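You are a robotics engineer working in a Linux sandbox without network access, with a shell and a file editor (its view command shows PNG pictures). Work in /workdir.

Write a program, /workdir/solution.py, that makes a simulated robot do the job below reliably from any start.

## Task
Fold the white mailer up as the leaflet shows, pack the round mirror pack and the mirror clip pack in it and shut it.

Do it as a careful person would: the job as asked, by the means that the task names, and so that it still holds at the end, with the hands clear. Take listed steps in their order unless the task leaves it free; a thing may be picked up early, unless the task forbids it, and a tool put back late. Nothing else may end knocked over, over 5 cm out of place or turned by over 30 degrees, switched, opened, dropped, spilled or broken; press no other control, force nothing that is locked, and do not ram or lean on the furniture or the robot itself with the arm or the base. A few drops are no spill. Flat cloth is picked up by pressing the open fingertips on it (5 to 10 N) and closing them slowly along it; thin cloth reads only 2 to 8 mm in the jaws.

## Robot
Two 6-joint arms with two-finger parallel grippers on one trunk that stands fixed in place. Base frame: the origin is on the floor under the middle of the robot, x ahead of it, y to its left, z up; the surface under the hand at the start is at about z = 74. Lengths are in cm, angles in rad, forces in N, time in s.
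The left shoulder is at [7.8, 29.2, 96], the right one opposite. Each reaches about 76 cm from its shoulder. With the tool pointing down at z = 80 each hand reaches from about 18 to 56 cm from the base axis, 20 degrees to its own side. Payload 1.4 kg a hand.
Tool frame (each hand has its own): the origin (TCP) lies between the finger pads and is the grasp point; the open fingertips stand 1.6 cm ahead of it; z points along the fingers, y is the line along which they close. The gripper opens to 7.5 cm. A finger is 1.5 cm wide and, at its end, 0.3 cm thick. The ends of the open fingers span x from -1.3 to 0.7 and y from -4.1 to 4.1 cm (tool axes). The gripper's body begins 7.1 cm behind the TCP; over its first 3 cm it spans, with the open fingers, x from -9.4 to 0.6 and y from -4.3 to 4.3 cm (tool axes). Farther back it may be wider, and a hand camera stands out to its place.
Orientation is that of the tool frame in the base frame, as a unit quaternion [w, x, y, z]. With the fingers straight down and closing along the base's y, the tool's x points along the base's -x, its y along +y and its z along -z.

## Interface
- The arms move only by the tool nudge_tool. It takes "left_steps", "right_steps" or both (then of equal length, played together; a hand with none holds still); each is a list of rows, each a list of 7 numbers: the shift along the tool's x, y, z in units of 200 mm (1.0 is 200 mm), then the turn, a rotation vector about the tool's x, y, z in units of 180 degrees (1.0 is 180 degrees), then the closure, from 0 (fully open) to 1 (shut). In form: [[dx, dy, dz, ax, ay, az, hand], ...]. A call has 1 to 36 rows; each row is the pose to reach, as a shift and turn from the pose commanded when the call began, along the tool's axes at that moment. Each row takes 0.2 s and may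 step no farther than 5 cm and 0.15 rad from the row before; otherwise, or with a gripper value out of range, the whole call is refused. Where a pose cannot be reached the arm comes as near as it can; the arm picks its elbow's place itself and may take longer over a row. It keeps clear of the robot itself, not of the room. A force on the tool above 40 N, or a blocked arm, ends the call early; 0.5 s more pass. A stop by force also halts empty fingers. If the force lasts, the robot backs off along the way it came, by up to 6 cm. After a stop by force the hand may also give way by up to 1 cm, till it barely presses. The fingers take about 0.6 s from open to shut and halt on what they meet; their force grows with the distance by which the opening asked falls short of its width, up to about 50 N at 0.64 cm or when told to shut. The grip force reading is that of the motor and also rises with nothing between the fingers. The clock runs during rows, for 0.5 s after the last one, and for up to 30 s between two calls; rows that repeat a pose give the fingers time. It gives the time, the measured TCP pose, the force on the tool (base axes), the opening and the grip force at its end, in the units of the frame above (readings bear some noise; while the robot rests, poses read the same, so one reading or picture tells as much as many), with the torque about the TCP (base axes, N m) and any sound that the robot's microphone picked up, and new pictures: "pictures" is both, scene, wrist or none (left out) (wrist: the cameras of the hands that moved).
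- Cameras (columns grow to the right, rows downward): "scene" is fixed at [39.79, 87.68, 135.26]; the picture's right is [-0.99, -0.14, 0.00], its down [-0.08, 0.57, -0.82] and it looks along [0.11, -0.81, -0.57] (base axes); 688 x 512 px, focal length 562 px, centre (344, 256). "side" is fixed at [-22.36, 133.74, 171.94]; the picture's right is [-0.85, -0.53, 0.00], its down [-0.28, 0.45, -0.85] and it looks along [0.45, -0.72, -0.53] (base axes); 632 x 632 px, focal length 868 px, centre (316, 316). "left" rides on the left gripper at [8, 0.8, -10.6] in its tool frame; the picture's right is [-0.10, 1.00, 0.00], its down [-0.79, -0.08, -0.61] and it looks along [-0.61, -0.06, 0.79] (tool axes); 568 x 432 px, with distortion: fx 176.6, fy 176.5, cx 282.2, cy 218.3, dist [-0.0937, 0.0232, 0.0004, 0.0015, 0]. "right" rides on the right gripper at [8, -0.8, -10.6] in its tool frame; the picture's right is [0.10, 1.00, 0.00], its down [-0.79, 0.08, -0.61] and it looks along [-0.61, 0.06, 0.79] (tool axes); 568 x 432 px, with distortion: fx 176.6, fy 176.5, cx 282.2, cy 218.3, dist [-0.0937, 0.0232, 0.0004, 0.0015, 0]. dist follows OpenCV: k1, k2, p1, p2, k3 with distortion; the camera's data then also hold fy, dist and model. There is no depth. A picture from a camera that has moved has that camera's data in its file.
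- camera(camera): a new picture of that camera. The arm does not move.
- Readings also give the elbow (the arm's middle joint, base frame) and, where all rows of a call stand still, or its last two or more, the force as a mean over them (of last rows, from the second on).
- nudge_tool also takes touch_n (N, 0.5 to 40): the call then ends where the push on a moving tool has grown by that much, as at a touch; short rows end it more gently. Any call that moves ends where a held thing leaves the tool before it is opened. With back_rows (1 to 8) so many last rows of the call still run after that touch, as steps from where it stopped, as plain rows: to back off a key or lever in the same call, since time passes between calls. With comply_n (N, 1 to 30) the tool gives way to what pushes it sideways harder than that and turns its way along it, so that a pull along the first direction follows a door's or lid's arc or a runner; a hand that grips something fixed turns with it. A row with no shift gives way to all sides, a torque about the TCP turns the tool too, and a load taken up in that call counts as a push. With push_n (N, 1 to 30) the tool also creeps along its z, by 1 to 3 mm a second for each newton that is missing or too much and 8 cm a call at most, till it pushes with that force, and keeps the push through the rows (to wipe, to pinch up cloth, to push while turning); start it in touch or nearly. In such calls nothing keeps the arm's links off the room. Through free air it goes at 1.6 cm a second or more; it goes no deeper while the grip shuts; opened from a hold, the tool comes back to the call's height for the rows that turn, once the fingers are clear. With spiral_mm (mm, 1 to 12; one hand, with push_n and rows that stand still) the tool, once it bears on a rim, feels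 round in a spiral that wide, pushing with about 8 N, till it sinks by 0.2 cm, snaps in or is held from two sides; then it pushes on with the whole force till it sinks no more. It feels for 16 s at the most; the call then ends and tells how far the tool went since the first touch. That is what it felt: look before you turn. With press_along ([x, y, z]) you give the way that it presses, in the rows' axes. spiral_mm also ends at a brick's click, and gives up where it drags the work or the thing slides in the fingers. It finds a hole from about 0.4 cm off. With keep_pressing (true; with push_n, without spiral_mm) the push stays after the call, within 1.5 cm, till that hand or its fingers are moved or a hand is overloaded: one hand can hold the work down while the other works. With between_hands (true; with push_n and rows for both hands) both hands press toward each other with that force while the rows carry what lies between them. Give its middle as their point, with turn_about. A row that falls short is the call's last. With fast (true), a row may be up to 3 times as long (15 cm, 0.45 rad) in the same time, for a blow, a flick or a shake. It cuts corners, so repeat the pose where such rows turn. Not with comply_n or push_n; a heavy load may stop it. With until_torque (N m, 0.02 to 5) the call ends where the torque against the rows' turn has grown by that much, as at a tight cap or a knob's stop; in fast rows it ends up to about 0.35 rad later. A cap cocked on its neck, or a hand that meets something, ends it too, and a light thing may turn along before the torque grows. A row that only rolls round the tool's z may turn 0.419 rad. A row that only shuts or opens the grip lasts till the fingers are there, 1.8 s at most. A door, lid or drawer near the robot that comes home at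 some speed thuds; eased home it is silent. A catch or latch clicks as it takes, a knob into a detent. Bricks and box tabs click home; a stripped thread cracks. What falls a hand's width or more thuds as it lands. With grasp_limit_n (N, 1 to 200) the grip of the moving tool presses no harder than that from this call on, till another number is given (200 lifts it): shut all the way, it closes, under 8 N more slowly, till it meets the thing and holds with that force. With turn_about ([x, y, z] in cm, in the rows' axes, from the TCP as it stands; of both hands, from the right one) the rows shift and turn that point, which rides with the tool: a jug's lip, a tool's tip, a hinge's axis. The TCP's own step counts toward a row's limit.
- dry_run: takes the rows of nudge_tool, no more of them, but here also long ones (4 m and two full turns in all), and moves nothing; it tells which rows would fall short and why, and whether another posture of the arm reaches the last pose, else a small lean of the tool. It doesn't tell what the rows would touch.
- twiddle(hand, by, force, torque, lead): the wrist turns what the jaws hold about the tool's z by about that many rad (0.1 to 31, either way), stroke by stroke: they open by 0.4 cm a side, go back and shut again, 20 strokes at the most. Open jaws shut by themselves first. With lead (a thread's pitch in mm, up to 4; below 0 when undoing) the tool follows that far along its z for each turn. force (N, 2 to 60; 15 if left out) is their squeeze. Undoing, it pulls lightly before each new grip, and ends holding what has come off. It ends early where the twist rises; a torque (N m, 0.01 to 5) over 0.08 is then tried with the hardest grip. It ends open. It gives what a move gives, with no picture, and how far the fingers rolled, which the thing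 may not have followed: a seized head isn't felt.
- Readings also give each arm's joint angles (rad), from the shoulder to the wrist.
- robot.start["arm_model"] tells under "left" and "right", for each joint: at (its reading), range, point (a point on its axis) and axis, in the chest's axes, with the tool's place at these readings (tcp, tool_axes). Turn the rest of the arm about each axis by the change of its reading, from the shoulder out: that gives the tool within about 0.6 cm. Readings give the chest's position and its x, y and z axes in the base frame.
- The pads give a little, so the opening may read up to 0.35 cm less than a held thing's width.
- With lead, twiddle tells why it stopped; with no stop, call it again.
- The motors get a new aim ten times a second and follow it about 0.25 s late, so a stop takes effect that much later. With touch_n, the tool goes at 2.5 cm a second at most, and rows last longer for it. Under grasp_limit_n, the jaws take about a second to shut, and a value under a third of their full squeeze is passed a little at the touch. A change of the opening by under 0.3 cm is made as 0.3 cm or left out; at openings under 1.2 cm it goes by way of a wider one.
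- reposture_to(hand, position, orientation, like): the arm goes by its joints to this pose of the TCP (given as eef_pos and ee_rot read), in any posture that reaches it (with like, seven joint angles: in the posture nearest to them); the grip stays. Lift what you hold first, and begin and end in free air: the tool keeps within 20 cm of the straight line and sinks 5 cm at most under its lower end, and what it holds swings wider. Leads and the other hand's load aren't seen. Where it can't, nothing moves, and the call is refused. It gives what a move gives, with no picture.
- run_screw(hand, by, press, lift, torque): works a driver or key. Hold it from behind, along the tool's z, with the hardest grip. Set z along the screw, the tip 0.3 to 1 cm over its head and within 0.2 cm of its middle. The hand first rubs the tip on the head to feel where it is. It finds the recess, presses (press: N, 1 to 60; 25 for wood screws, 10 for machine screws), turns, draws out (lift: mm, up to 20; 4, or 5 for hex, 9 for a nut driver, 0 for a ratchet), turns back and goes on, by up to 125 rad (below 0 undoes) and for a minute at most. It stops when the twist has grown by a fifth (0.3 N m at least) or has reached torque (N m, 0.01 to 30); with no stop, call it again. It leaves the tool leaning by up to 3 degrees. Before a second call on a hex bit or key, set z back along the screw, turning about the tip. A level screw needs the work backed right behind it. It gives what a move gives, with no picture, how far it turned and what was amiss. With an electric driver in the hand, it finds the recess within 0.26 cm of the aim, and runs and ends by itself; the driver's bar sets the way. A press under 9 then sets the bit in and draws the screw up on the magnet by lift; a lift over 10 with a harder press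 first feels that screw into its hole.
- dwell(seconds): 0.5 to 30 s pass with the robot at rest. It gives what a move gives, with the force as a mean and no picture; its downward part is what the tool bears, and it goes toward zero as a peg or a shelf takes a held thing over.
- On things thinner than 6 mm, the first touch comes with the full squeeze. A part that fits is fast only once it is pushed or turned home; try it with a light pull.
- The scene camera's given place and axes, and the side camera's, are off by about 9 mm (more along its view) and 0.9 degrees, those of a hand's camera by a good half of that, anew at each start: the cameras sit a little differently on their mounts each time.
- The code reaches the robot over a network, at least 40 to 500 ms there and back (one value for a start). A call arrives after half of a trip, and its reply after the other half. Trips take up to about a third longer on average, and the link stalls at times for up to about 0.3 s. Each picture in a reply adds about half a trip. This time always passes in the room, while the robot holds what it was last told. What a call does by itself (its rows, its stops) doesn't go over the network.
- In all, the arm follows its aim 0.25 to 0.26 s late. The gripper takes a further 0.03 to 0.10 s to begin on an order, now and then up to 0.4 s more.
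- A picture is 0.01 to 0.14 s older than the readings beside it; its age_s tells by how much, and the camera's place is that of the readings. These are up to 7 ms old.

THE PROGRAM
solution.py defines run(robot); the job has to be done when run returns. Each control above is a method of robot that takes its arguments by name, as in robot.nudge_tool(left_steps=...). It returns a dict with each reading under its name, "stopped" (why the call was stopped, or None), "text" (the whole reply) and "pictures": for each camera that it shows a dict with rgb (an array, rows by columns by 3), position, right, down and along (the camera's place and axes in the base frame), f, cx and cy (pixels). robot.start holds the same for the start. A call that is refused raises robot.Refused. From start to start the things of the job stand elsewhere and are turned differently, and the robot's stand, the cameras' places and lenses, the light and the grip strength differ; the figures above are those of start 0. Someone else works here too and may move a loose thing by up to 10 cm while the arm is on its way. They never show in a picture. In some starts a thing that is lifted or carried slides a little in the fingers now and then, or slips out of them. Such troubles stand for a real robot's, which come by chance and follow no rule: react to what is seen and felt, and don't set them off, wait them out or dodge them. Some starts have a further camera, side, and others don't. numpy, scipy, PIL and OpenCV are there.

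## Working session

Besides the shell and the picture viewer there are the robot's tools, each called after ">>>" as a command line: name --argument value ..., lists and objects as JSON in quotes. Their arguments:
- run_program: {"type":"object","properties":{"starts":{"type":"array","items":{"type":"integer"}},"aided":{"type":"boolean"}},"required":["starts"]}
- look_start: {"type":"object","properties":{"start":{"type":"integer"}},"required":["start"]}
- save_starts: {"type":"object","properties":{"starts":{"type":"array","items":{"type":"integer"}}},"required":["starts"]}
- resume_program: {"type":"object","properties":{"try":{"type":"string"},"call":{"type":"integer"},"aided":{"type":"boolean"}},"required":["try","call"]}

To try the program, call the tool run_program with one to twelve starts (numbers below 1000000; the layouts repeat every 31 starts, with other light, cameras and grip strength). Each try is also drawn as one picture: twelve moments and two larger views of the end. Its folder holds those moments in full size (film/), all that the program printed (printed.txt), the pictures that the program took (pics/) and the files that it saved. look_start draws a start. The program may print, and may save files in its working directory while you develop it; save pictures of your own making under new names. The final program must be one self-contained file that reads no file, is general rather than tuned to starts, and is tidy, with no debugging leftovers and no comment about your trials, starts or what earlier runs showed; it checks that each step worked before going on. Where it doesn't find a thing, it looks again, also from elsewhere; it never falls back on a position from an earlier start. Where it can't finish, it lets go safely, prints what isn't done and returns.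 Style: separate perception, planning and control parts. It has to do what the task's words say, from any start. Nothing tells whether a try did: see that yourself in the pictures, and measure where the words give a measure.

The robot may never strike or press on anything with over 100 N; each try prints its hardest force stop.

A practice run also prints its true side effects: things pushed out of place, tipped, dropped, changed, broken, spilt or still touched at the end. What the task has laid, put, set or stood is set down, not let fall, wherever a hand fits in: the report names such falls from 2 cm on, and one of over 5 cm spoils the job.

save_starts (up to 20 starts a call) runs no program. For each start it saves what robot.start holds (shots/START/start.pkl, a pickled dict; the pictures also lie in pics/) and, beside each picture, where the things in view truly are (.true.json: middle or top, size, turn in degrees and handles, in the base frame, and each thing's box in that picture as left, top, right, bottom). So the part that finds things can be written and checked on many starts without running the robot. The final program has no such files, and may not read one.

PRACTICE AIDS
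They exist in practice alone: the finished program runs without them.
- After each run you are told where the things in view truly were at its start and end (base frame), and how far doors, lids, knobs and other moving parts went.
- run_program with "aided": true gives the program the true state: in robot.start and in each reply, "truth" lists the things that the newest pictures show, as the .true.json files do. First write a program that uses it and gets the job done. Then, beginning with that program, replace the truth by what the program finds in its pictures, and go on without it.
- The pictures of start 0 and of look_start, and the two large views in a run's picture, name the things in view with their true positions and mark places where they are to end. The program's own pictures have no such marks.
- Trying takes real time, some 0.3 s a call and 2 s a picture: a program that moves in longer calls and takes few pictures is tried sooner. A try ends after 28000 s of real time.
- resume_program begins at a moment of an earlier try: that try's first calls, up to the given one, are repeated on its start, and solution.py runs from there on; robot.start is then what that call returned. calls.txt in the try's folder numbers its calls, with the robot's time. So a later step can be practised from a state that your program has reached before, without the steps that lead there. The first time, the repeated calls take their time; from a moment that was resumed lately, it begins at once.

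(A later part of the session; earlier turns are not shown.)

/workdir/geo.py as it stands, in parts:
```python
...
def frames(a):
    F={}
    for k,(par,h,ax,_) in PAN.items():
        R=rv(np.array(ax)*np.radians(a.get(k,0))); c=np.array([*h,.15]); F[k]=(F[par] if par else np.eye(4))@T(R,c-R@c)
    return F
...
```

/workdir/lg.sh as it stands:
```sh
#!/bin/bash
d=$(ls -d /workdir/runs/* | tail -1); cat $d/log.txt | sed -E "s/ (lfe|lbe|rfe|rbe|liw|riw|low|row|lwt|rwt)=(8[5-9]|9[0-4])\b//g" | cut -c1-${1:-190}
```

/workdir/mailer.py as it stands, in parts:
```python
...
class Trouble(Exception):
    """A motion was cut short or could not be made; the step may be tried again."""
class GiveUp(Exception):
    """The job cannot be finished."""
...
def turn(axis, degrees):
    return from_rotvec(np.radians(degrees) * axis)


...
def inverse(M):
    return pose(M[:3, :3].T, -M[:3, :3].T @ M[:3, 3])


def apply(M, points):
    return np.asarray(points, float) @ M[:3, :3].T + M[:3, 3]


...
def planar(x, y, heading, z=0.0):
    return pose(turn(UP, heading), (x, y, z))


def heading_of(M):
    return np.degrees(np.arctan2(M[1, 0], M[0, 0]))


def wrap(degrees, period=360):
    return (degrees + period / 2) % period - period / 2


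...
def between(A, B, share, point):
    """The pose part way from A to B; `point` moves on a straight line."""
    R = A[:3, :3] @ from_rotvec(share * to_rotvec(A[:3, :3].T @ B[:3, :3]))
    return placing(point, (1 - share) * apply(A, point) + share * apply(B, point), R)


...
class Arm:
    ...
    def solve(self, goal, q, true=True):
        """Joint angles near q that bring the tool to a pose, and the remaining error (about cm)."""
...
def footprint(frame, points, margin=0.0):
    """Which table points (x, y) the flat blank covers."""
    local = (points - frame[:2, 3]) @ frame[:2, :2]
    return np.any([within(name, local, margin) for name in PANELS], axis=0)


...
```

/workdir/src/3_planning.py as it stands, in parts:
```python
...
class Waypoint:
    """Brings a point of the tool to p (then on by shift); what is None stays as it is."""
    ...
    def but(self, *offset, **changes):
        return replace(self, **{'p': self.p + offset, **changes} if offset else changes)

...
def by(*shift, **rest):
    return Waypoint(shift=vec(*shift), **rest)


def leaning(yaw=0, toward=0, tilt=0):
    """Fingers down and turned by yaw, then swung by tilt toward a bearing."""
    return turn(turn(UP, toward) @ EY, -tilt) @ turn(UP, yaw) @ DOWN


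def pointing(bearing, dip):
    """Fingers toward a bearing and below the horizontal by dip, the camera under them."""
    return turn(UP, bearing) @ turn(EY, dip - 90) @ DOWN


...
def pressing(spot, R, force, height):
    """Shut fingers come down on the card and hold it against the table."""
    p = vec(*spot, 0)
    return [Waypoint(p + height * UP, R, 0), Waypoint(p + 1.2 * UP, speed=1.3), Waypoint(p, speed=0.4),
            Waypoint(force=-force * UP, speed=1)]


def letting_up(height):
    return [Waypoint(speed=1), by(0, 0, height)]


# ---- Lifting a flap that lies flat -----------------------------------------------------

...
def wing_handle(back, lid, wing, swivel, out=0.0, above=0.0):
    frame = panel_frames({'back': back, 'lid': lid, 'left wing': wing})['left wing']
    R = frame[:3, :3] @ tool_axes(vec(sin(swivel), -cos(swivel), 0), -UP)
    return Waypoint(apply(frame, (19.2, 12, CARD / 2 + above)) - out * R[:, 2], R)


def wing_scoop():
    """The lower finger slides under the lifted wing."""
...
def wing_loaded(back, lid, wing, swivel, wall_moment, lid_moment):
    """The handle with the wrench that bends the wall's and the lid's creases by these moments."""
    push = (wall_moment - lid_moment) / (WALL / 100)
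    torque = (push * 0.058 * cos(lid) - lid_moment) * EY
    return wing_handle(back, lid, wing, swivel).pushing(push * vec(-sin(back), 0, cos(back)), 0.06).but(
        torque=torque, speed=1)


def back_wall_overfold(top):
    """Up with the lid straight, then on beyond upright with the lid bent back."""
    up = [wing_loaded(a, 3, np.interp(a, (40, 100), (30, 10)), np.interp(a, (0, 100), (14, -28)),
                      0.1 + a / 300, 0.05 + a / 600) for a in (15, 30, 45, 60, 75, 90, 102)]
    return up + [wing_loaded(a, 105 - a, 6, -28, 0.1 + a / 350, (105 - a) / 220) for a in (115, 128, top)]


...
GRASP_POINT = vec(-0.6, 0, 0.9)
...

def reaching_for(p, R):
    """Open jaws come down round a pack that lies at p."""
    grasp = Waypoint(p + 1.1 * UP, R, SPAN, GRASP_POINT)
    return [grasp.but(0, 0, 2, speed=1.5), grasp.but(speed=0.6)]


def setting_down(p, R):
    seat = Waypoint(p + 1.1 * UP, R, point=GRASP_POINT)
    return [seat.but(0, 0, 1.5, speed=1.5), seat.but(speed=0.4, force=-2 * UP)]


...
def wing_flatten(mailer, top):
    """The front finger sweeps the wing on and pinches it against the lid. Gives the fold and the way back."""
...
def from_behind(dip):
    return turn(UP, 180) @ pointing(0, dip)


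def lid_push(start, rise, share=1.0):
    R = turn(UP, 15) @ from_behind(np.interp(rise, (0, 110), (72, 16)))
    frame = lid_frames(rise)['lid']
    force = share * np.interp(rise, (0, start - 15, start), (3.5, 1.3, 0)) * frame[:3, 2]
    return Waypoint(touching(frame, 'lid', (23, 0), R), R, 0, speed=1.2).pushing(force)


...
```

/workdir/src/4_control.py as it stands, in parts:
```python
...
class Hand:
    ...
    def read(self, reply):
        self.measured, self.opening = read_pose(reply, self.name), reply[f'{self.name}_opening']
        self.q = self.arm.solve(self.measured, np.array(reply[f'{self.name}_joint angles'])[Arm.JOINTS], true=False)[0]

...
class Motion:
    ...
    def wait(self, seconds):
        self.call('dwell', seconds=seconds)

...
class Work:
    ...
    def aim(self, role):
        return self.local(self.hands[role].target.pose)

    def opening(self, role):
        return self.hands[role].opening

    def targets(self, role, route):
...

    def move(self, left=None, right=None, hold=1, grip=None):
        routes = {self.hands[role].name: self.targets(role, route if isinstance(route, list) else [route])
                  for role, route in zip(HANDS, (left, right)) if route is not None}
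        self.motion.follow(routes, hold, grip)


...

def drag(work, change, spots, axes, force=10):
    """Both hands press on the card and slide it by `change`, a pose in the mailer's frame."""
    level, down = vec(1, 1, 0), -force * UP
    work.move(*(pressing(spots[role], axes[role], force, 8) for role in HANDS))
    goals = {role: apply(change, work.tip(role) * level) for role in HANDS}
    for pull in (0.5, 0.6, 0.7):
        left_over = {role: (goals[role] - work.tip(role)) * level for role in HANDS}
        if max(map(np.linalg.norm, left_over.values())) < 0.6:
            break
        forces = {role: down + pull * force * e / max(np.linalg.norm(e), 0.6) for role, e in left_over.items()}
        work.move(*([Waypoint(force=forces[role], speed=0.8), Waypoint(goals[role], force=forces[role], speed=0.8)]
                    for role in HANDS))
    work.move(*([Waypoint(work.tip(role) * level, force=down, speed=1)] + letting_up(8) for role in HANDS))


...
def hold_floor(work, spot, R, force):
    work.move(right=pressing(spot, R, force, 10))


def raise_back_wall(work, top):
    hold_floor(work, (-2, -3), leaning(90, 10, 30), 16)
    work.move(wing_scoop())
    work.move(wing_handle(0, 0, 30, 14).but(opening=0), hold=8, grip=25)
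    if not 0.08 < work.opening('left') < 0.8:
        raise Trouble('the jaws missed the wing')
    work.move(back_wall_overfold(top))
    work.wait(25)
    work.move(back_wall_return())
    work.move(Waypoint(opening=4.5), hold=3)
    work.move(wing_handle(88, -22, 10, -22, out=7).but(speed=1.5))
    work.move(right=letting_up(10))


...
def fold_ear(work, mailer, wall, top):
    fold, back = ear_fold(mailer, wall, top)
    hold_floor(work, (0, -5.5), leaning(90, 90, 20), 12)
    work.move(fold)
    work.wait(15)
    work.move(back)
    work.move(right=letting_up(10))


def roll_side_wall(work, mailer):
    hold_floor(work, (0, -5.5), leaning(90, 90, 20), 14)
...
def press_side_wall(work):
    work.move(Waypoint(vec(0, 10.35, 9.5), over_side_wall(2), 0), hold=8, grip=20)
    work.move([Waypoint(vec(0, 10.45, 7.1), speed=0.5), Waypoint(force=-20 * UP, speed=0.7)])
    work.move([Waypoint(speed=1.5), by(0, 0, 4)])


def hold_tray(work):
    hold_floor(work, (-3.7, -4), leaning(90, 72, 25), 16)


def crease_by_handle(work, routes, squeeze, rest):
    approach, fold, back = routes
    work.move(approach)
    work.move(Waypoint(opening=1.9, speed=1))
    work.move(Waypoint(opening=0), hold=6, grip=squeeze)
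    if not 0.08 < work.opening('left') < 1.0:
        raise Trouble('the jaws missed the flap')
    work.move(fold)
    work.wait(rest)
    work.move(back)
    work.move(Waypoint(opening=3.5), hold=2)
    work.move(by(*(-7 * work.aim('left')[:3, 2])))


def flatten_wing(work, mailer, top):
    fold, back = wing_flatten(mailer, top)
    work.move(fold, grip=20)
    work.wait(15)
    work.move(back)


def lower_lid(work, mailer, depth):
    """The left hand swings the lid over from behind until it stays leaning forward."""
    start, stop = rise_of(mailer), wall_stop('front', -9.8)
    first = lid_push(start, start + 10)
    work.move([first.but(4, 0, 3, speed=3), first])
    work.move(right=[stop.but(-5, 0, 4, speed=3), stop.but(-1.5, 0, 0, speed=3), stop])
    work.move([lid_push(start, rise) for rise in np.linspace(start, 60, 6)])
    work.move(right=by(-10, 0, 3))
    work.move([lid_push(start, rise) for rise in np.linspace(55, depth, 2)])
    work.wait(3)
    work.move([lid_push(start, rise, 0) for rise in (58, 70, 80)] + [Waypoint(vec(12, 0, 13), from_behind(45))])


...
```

```bash
cd /workdir; sed -n 407,440p ops.py; cat runs/069*/log.txt | cut -c1-200 | sed -E "s/ (lfe|lbe|rfe|rbe|liw|riw|low|row|lwt|rwt)=(8[5-9]|9[0-4])\b//g" | tail -40; sed -n 180,186p ops.py
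```

```text
def swing(b,e1=47):
    e0=89-b.ang['l']
    def wp(e,f=1):
        R=Rz(15)@poke(1,np.interp(e,[0,110],[72,16])); p,F=lidpt('left',e,0,(23,0),R,'l'); Fv=f*F['l'][:3,2]*np.interp(e,[0,e0-15,e0],[3.5,1.3,0]); return W(p=p+.08*Fv,R=R,g=1,F=Fv,v=1.2)
    x=wp(e0+10); R=poke(0,38); p=touch('right','fw',{'fw':90},(-9.8,0),R,0)
    b.go(left=[W(p=[-6,1,22],R=Rz(-90)@Ry(-10)@Rx(-20)@DOWN),W(p=[-3,0,30],R=Rz(15)@poke(1,48)),W(p=[16,0,29],R=Rz(15)@poke(1,30)),{**x,'p':x['p']+[4,0,3],'v':3},x])
    b.go(right=[W(p=p+[-5,0,4],R=R,g=0),W(p=p+[-1.5,0,0]),W(p=p,v=1)])
    b.go(left=[wp(e) for e in np.linspace(e0,60,6)]); b.go(right=W(d=[-10,0,3]))
    b.go(left=[wp(e) for e in np.linspace(55,e1,2)]); b.state('left'); tframe(b,('side','left','right')); b.call('dwell',seconds=3)
    b.go(left=[wp(e,0) for e in (58,70,80)]+[W(p=[12,0,13],R=poke(1,45))])
def tuckin(b,pb):
    e0=89-b.ang['l']; t0=b.ang['tf']; x=corner(e0,t0,lean=22); add=np.zeros(3)
    b.go(right=[W(p=[-16,0,22],R=poke(0,70),g=0),{**x,'p':x['p']+3*Z,'v':3},{**x,'p':x['p']+.5*Z}],grasp_limit_n=40)
    for i,x in enumerate(((54,58),(44,62),(37,72),(36,86),(36,100),(36,112),(36,114),(28,114),(21,110))):
        c=corner(*x,lean=22); c['F']=c['F']+add; c['p']=c['p']+.1*add; squeeze(b,[c],pb); Fr=frames({'bw':91,'l':b.ang['l'],'tf':b.ang['tf']}); w=b.last['right_opening']/2; sg=np.sign(c['R'][0,1])
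        add+=np.clip(1.5*(c['p']-b.tip('right',c['pt'])+(b.tip('left')-pb)*[1,0,0])*[1,0,1],-1.2,1.2)
        b.log('   ',x,'A',ap(inv(Fr['tf']),b.tip('right',[.45,-sg*w,1.6]))-[26.32,0,0],'B',ap(inv(Fr['l']),b.tip('right',[.45,sg*w,1.6]))-[26.32,0,0],2*w,b.load('right')[:3]); b.snap('right','r%d'%i)
    squeeze(b,[corner(20,100,w=7.5,el=55),corner(10,90,w=7.5,el=58)],pb); x=corner(0,90,w=7.5,el=60); squeeze(b,[x,{**x,'F':-14*Z}],pb); b.snap('right','r9')
    b.call('dwell',seconds=25); b.go(right=[W(v=1),W(d=[0,0,6])],left=[W(),W(d=[5,0,5])]); tframe(b,('side','right')); b.call('dwell',seconds=25); tframe(b,('side','right'))
T 638 [37.4 -2.5] 88.1 bw=91 fw=90 llw=97 l=16 rlw=96 tf=54
[-0.03  0.   -0.52] [-0.15 -0.13 -0.2 ] [0.04 0.13 0.  ] -> 56 60
    (54, 58) A [4.34 0.13 0.16] B [-0.12  0.17 -2.92] 7.21 [-0.59 -0.99 -1.45]
[-0.51  0.   -1.58] [ 0.35 -0.28  0.15] [0.02 0.11 0.  ] -> 45 63
    (44, 62) A [4.61 0.28 0.26] B [-2.34  0.3  -1.05] 6.89 [ 0.1  -0.09 -1.37]
[ 0.35  0.   -2.23] [ 0.14 -0.23 -0.19] [0.01 0.1  0.01] -> 38 69
    (37, 72) A [4.21 0.23 0.24] B [-3.75  0.3   0.01] 6.61 [ 1.18 -0.9  -3.12]
[ 1.45  0.   -2.9 ] [ 0.45 -0.15  0.15] [-0.25 -0.13  0.13] -> 32 73
    (36, 86) A [3.51 0.15 0.42] B [-4.02  0.16 -0.09] 6.05 [ 1.17 -0.67 -2.44]
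[ 2.79  0.   -2.6 ] [ 0.49 -0.29  0.15] [-0.28 -0.14  0.13] -> 30 84
    (36, 100) A [3.07 0.29 0.53] B [-4.1   0.26 -0.45] 5.46 [ 2.45 -0.67 -3.12]
[ 4.01  0.   -1.96] [ 0.51 -0.32  0.16] [-0.29 -0.15  0.08] -> 30 100
    (36, 112) A [3.12 0.32 0.6 ] B [-4.11  0.31 -0.41] 4.72 [ 3.5  -0.81 -3.14]
[ 4.49  0.   -1.62] [ 0.08 -0.3  -0.03] [-0.33 -0.17  0.08] -> 32 109
    (36, 114) A [3.14 0.3  0.62] B [-4.35  0.31 -0.76] 4.72 [ 4.02 -0.51 -3.07]
[ 4.09  0.   -1.75] [ 0.19 -0.38  0.21] [-0.32 -0.16  0.04] -> 23 106
    (28, 114) A [3.32 0.38 0.64] B [-4.35  0.36 -0.5 ] 4.72 [ 3.07 -1.56 -1.71]
[ 3.69  0.   -1.8 ] [ 0.21 -0.39  0.33] [-0.3  -0.19  0.03] -> 16 102
    (21, 110) A [3.35 0.39 0.61] B [-4.24  0.33 -0.25] 4.72 [ 2.13 -0.4  -1.66]
[-0.57  0.   -3.24] [-0.07 -0.27  0.2 ] [ 0.   -0.35  0.04] -> 10 99
[ -0.  -0. -14.] [ 0.23 -0.57  0.74] [ 0.01 -0.37  0.04] -> -2 89
T 686 [37.4 -2.4] 88.2 bw=91 fw=89 llw=97 l=91 rlw=96 tf=89
T 689 [37.4 -2.4] 88.2 bw=91 fw=89 llw=97 l=91 rlw=96 tf=89
MARK end call 689
def pick(b,h,c,yaw,w,tilt=0):
    """base-frame grasp; yaw of the tool"""
    B=b.B; b.B=T(p=[0,0,74]); R=Rz(yaw)@Ry(tilt)@DOWN; go=lambda *w,**k: b.go(**{h:list(w)},**k); pt=np.array([-.6,0,.9]); p=np.array([*c[:2],1.1])
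    go(W(pt=pt,p=p+9*Z,R=R,g=0),W(pt=pt,p=p+2*Z,v=1.5),W(pt=pt,p=p,v=.6)); b.state(h); go(W(g=1),hold=8,grasp_limit_n=25); b.state(h); go(W(d=2*Z,v=1),W(d=9*Z)); b.B=B
def place(b,h,c,yaw,w,tilt=0):
    R=Rz(yaw)@Ry(tilt)@DOWN; go=lambda *w,**k: b.go(**{h:list(w)},**k); pt=np.array([-.6,0,.9]); p=np.array([*c[:2],1.4])
    go(W(pt=pt,p=p+10*Z,R=R),W(pt=pt,p=p+1.5*Z,v=1.5),W(pt=pt,p=p,F=-2*Z,v=.4)); b.state(h); go(W(g=1-(w+1.2)/7.5),hold=3); go(W(d=10*Z,v=2))
```

```bash
cd /workdir; python3 - <<'E'
import re
p='src/3_planning.py'; s=open(p).read()
s=s.replace('''# ---- Lifting a flap that lies flat''','''# ---- Where the hands wait and look from, and where the mailer has to stand ---------------------

STANDBY = Waypoint(vec(-6, 20, 17), pointing(0, 75), 0)
ASIDE = Waypoint(vec(29, 38, 16), DOWN, 0)          # in the robot's frame
CALIBRATION_TOUR = [Waypoint(vec(*p), leaning(*lean), 0) for p, lean in (
    ((0, 8, 13), (0, 0, 0)), ((0, 8, 12), (-70, -60, 15)), ((3, 0, 7), (-45, -45, 30)), ((-4, 2, 7), (30, -60, 15)),
    ((5, 14, 7), (50, 0, 20)), ((-2, 16, 7), (-30, 0, 0)), ((-6, 12, 9), (-90, -90, 25)), ((8, 6, 9), (0, -20, 25)))]


class Station(namedtuple('Station', 'x y heading slack')):
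    def frame(self, table):
        return planar(self.x, self.y, self.heading, table)

    def holds(self, mailer):
        offset = (*(mailer.frame[:2, 3] - self[:2]), wrap(heading_of(mailer.frame) - self.heading))
        return (np.abs(offset) <= self.slack).all()


def front_overhangs(edge):
    """With a far table edge the front wall is taken from below instead of being levered up."""
    return edge > 28.5


def plan_stations(edge):
    """A place within the arms' reach for each kind of work, given the x of the table's near edge."""
    far = max(0, edge - 29)
    front = edge + 9.5 if front_overhangs(edge) else max(40.5, edge + 16)
    return {'back': Station(np.interp(edge, (24, 26, 29, 32), (33.5, 34.5, 35, 37)), 6.5 + 0.67 * far, 2.7 * far,
                            (1.7, 1.5, 4)),
            'front': Station(front, 1 + 1.2 * max(0, front - 40.5), 0, (1.2, 1.7, 4)),
            'sweep': Station(front, 1 + 1.2 * max(0, front - 40.5), 0, (2.5, 3, 7)),
            'tray': Station(39.8, 0, 0, (1.7, 2.5, 5)),
            'lid flaps': Station(40.5, 0, 0, (2.5, 3, 6)),
            'tuck': Station(42, -2, 20, (2.5, 2.5, 4)),
            'shut': Station(np.clip(edge + 10, 38, 41), -3, 90, (2, 2.5, 5))}


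def drag_grips(mailer):
    """Ways to press on the card with both hands, the handiest first."""
    level = turn(UP, -heading_of(mailer.frame))
    if mailer['back'] > 20:
        spot, leans = (-2, 8.5), ((-90, -60, 25), (-60, -45, 20), (-45, -45, 30))
    else:
        spot = (np.clip(38 - mailer.frame[0, 3], 0, 10), 9.5)
        leans = ((-30, -45, 12), (-45, -45, 25), (-90, -60, 25), (-45, -50, 35))
    return [{role: Waypoint(vec(spot[0], SIGN[role] * spot[1], 0), level @ leaning(*vec(*lean) * (SIGN[role], SIGN[role], 1)))
             for role in HANDS} for lean in leans]


# ---- Lifting a flap that lies flat''')
s=s.replace('''def reaching_for(p, R):''','''def work_area(frames):
    """Map over GRID of what the mailer sweeps between these frames, and the hands beside it."""
    swept = [footprint(between(a, b, u, ZERO), GRID, 6.5) for a, b in zip(frames, frames[1:]) for u in np.linspace(0, 1, 5)]
    beside = (GRID_X > 30) & (np.abs(GRID_Y) < 42)
    return np.any(swept, axis=0) | beside | ((GRID_X > 43) & (GRID_Y > 0) & (GRID_Y < 50))


def cell_of(p):
    return tuple(np.clip(np.round((p[:2] - GRID[0, 0]) / CELL).astype(int), 0, np.array(GRID_X.shape) - 1))


def parking_spot(ground, taken, here, shoulder):
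    """The handiest free spot that a pack can be carried to in a straight line, or None."""
    ground = ground | (np.linalg.norm(GRID - here[:2], axis=-1) < 7.5) & ground[:, ::-1].any(1)[:, None]
    ground = cv2.morphologyEx(ground.astype(np.uint8), cv2.MORPH_CLOSE, np.ones((4, 4), np.uint8))
    room = CELL * cv2.distanceTransform(ground, cv2.DIST_L2, 5)
    reach = np.linalg.norm(GRID - shoulder[:2], axis=-1)
    cost = np.linalg.norm(GRID - here[:2], axis=-1) + np.maximum(reach - 32, 0) - 2 * np.minimum(room, 9)
    usable = (room > 5) & ~taken & (reach > 20) & (reach < 42) & (GRID_X > 25)
    for spot in GRID[usable][np.argsort(cost[usable])]:
        if all(room[cell_of(p)] > 3 for p in np.linspace(here[:2], spot, 12)):
            return spot
    return None


def grasp_axes(pack, frame, side, shoulder):
    """Tool orientations with the jaws across a pack's width: upright ones first, then leaning outward."""
    period = 90 if pack.size[0] - pack.size[1] < 0.5 else 180
    outward = np.degrees(np.arctan2(*(frame[:2, 3] - shoulder[:2])[::-1]))
    handy = outward - 30 * SIGN[side]
    yaws = sorted(handy + wrap(heading_of(frame) - handy, period) + vec(-1, 0, 1) * period, key=lambda a: abs(a - handy))
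    return [(yaw, leaning(yaw, outward, tilt)) for tilt in (0, 8, 16, 24, 32) for yaw in yaws if abs(yaw - outward) < 112]


def hovering(p, R):
    return Waypoint(p + 7.5 * UP, R, SPAN, GRASP_POINT)


def reaching_for(p, R):''')
s=s.replace('''def back_wall_overfold(top):
    """Up with the lid straight, then on beyond upright with the lid bent back."""
    up = [wing_loaded(a, 3, np.interp(a, (40, 100), (30, 10)), np.interp(a, (0, 100), (14, -28)),
                      0.1 + a / 300, 0.05 + a / 600) for a in (15, 30, 45, 60, 75, 90, 102)]
''','''def wing_swivel(back):
    return np.interp(back, (0, 100), (14, -28))


def wing_approach(mailer):
    """The open jaws come round a wing that stands clear of the table."""
    state = mailer['back'], mailer['lid'], mailer['left wing'], wing_swivel(mailer['back'])
    return [wing_handle(*state, out=7).but(0, 0, 3, opening=5), wing_handle(*state, out=7), wing_handle(*state).but(speed=1)]


def back_wall_overfold(start, top):
    """Up with the lid straight, then on beyond upright with the lid bent back."""
    up = [wing_loaded(a, 3, np.interp(a, (40, 100), (30, 10)), wing_swivel(a), 0.1 + a / 300, 0.05 + a / 600)
          for a in (15, 30, 45, 60, 75, 90, 102) if a > start]
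''')
s=s.replace('''def lid_push(start''','''def over_the_top():
    """The left hand's way from the front wall to behind the upright lid."""
    return [Waypoint(vec(-6, 1, 22), turn(UP, -90) @ turn(EY, -10) @ turn(EX, -20) @ DOWN, 0),
            Waypoint(vec(-3, 0, 30), turn(UP, 15) @ from_behind(48)), Waypoint(vec(16, 0, 29), turn(UP, 15) @ from_behind(30))]


def lid_push(start''')
s=s.replace("ground = ground | (np.linalg.norm(GRID - here[:2], axis=-1) < 7.5) & ground[:, ::-1].any(1)[:, None]","ground = ground | (np.linalg.norm(GRID - here[:2], axis=-1) < 7.5) & ground.any(1)[:, None]")
open(p,'w').write(s)

p='src/4_control.py'; s=open(p).read()
s=s.replace('''    def move(self, left=None''','''    def reaches(self, role, route):
        hand = self.hands[role]
        return all(hand.arm.solve(target.pose, hand.q)[1] < 0.05 for target in self.targets(role, route))

    def move(self, left=None''')
s=s.replace('''def drag(work, change, spots, axes, force=10):
    """Both hands press on the card and slide it by `change`, a pose in the mailer's frame."""
    level, down = vec(1, 1, 0), -force * UP
    work.move(*(pressing(spots[role], axes[role], force, 8) for role in HANDS))
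''','''def drag(work, mailer, frame, force=10):
    """Both hands press on the card and slide it to a new frame."""
    level, down, change = vec(1, 1, 0), -force * UP, inverse(mailer.frame) @ frame
    grips = [grip for grip in drag_grips(mailer) if all(
        work.reaches(role, [w.but(0, 0, -2), w.but(0, 0, 8), w.but(p=apply(change, w.p) - 2 * UP)]) for role, w in grip.items())]
    if not grips:
        raise GiveUp('the mailer lies out of reach')
    work.move(*(pressing(w.p[:2], w.R, force, 10) for w in grips[0].values()))
''')
s=s.replace('''def raise_back_wall(work, top):
    hold_floor(work, (-2, -3), leaning(90, 10, 30), 16)
    work.move(wing_scoop())
    work.move(wing_handle(0, 0, 30, 14).but(opening=0), hold=8, grip=25)
''','''def raise_back_wall(work, mailer, top):
    hold_floor(work, (-2, -3), leaning(90, 10, 30), 16)
    work.move(wing_scoop() if mailer['back'] < 10 else wing_approach(mailer))
    work.move(Waypoint(opening=0), hold=8, grip=25)
''').replace("back_wall_overfold(top))","back_wall_overfold(mailer['back'], top))")
s=s.replace('''def hold_tray(work):
    hold_floor(work, (-3.7, -4), leaning(90, 72, 25), 16)
''','''def close_side_wall(work, mailer):
    roll_side_wall(work, mailer)
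    press_side_wall(work)
    work.move(right=letting_up(10))


def grasp_pack(work, pack, p, R):
    work.move(reaching_for(p, R))
    work.move(Waypoint(opening=0), hold=8, grip=25)
    check_hold(work, pack)


def check_hold(work, pack):
    if abs(work.opening('left') - pack.size[1]) > 0.6:
        raise Trouble(f'the {pack.name} is not in the jaws')


def carry_pack(work, pack, p, R, height):
    """Lifts the held pack so high, sets it down at p and lets go."""
    work.move([by(0, 0, 1.5, speed=1), by(0, 0, height - 1.5, speed=2)])
    check_hold(work, pack)
    work.move(Waypoint(p + (1.1 + height) * UP, R, point=GRASP_POINT, speed=2))
    check_hold(work, pack)
    work.move(setting_down(p, R))
    work.move(Waypoint(opening=min(SPAN, pack.size[1] + 1.4)), hold=3)
    work.move(by(0, 0, max(height, 7), speed=2))


def hold_tray(work):
    hold_floor(work, (-3.4, -4), leaning(90, 72, 25), 16)
''')
s=s.replace('''    approach, fold, back = routes
    work.move(approach)
''','''    approach, fold, back = routes
    hold_tray(work)
    work.move(approach)
''').replace('''    work.move(by(*(-7 * work.aim('left')[:3, 2])))
''','''    work.move(by(*(-7 * work.aim('left')[:3, 2])))
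    work.move(right=letting_up(10))
''').replace('''    fold, back = wing_flatten(mailer, top)
''','''    fold, back = wing_flatten(mailer, top)
    hold_tray(work)
''').replace('''    work.wait(15)
    work.move(back)


def lower_lid''','''    work.wait(15)
    work.move(back)
    work.move(right=letting_up(10))


def lower_lid''').replace("work.move([first.but(4, 0, 3, speed=3), first])","work.move(over_the_top() + [first.but(4, 0, 3, speed=3), first])")
open(p,'w').write(s)
E
grep -n "def reaches" -B3 -A4 src/4_control.py | head -5
```

```text
172-            targets.append(Target(self.frame @ self.flip @ M @ self.flip, opening, wrench, w.speed, w.rows))
173-        return targets
174-
175:    def reaches(self, role, route):
176-        hand = self.hands[role]
```

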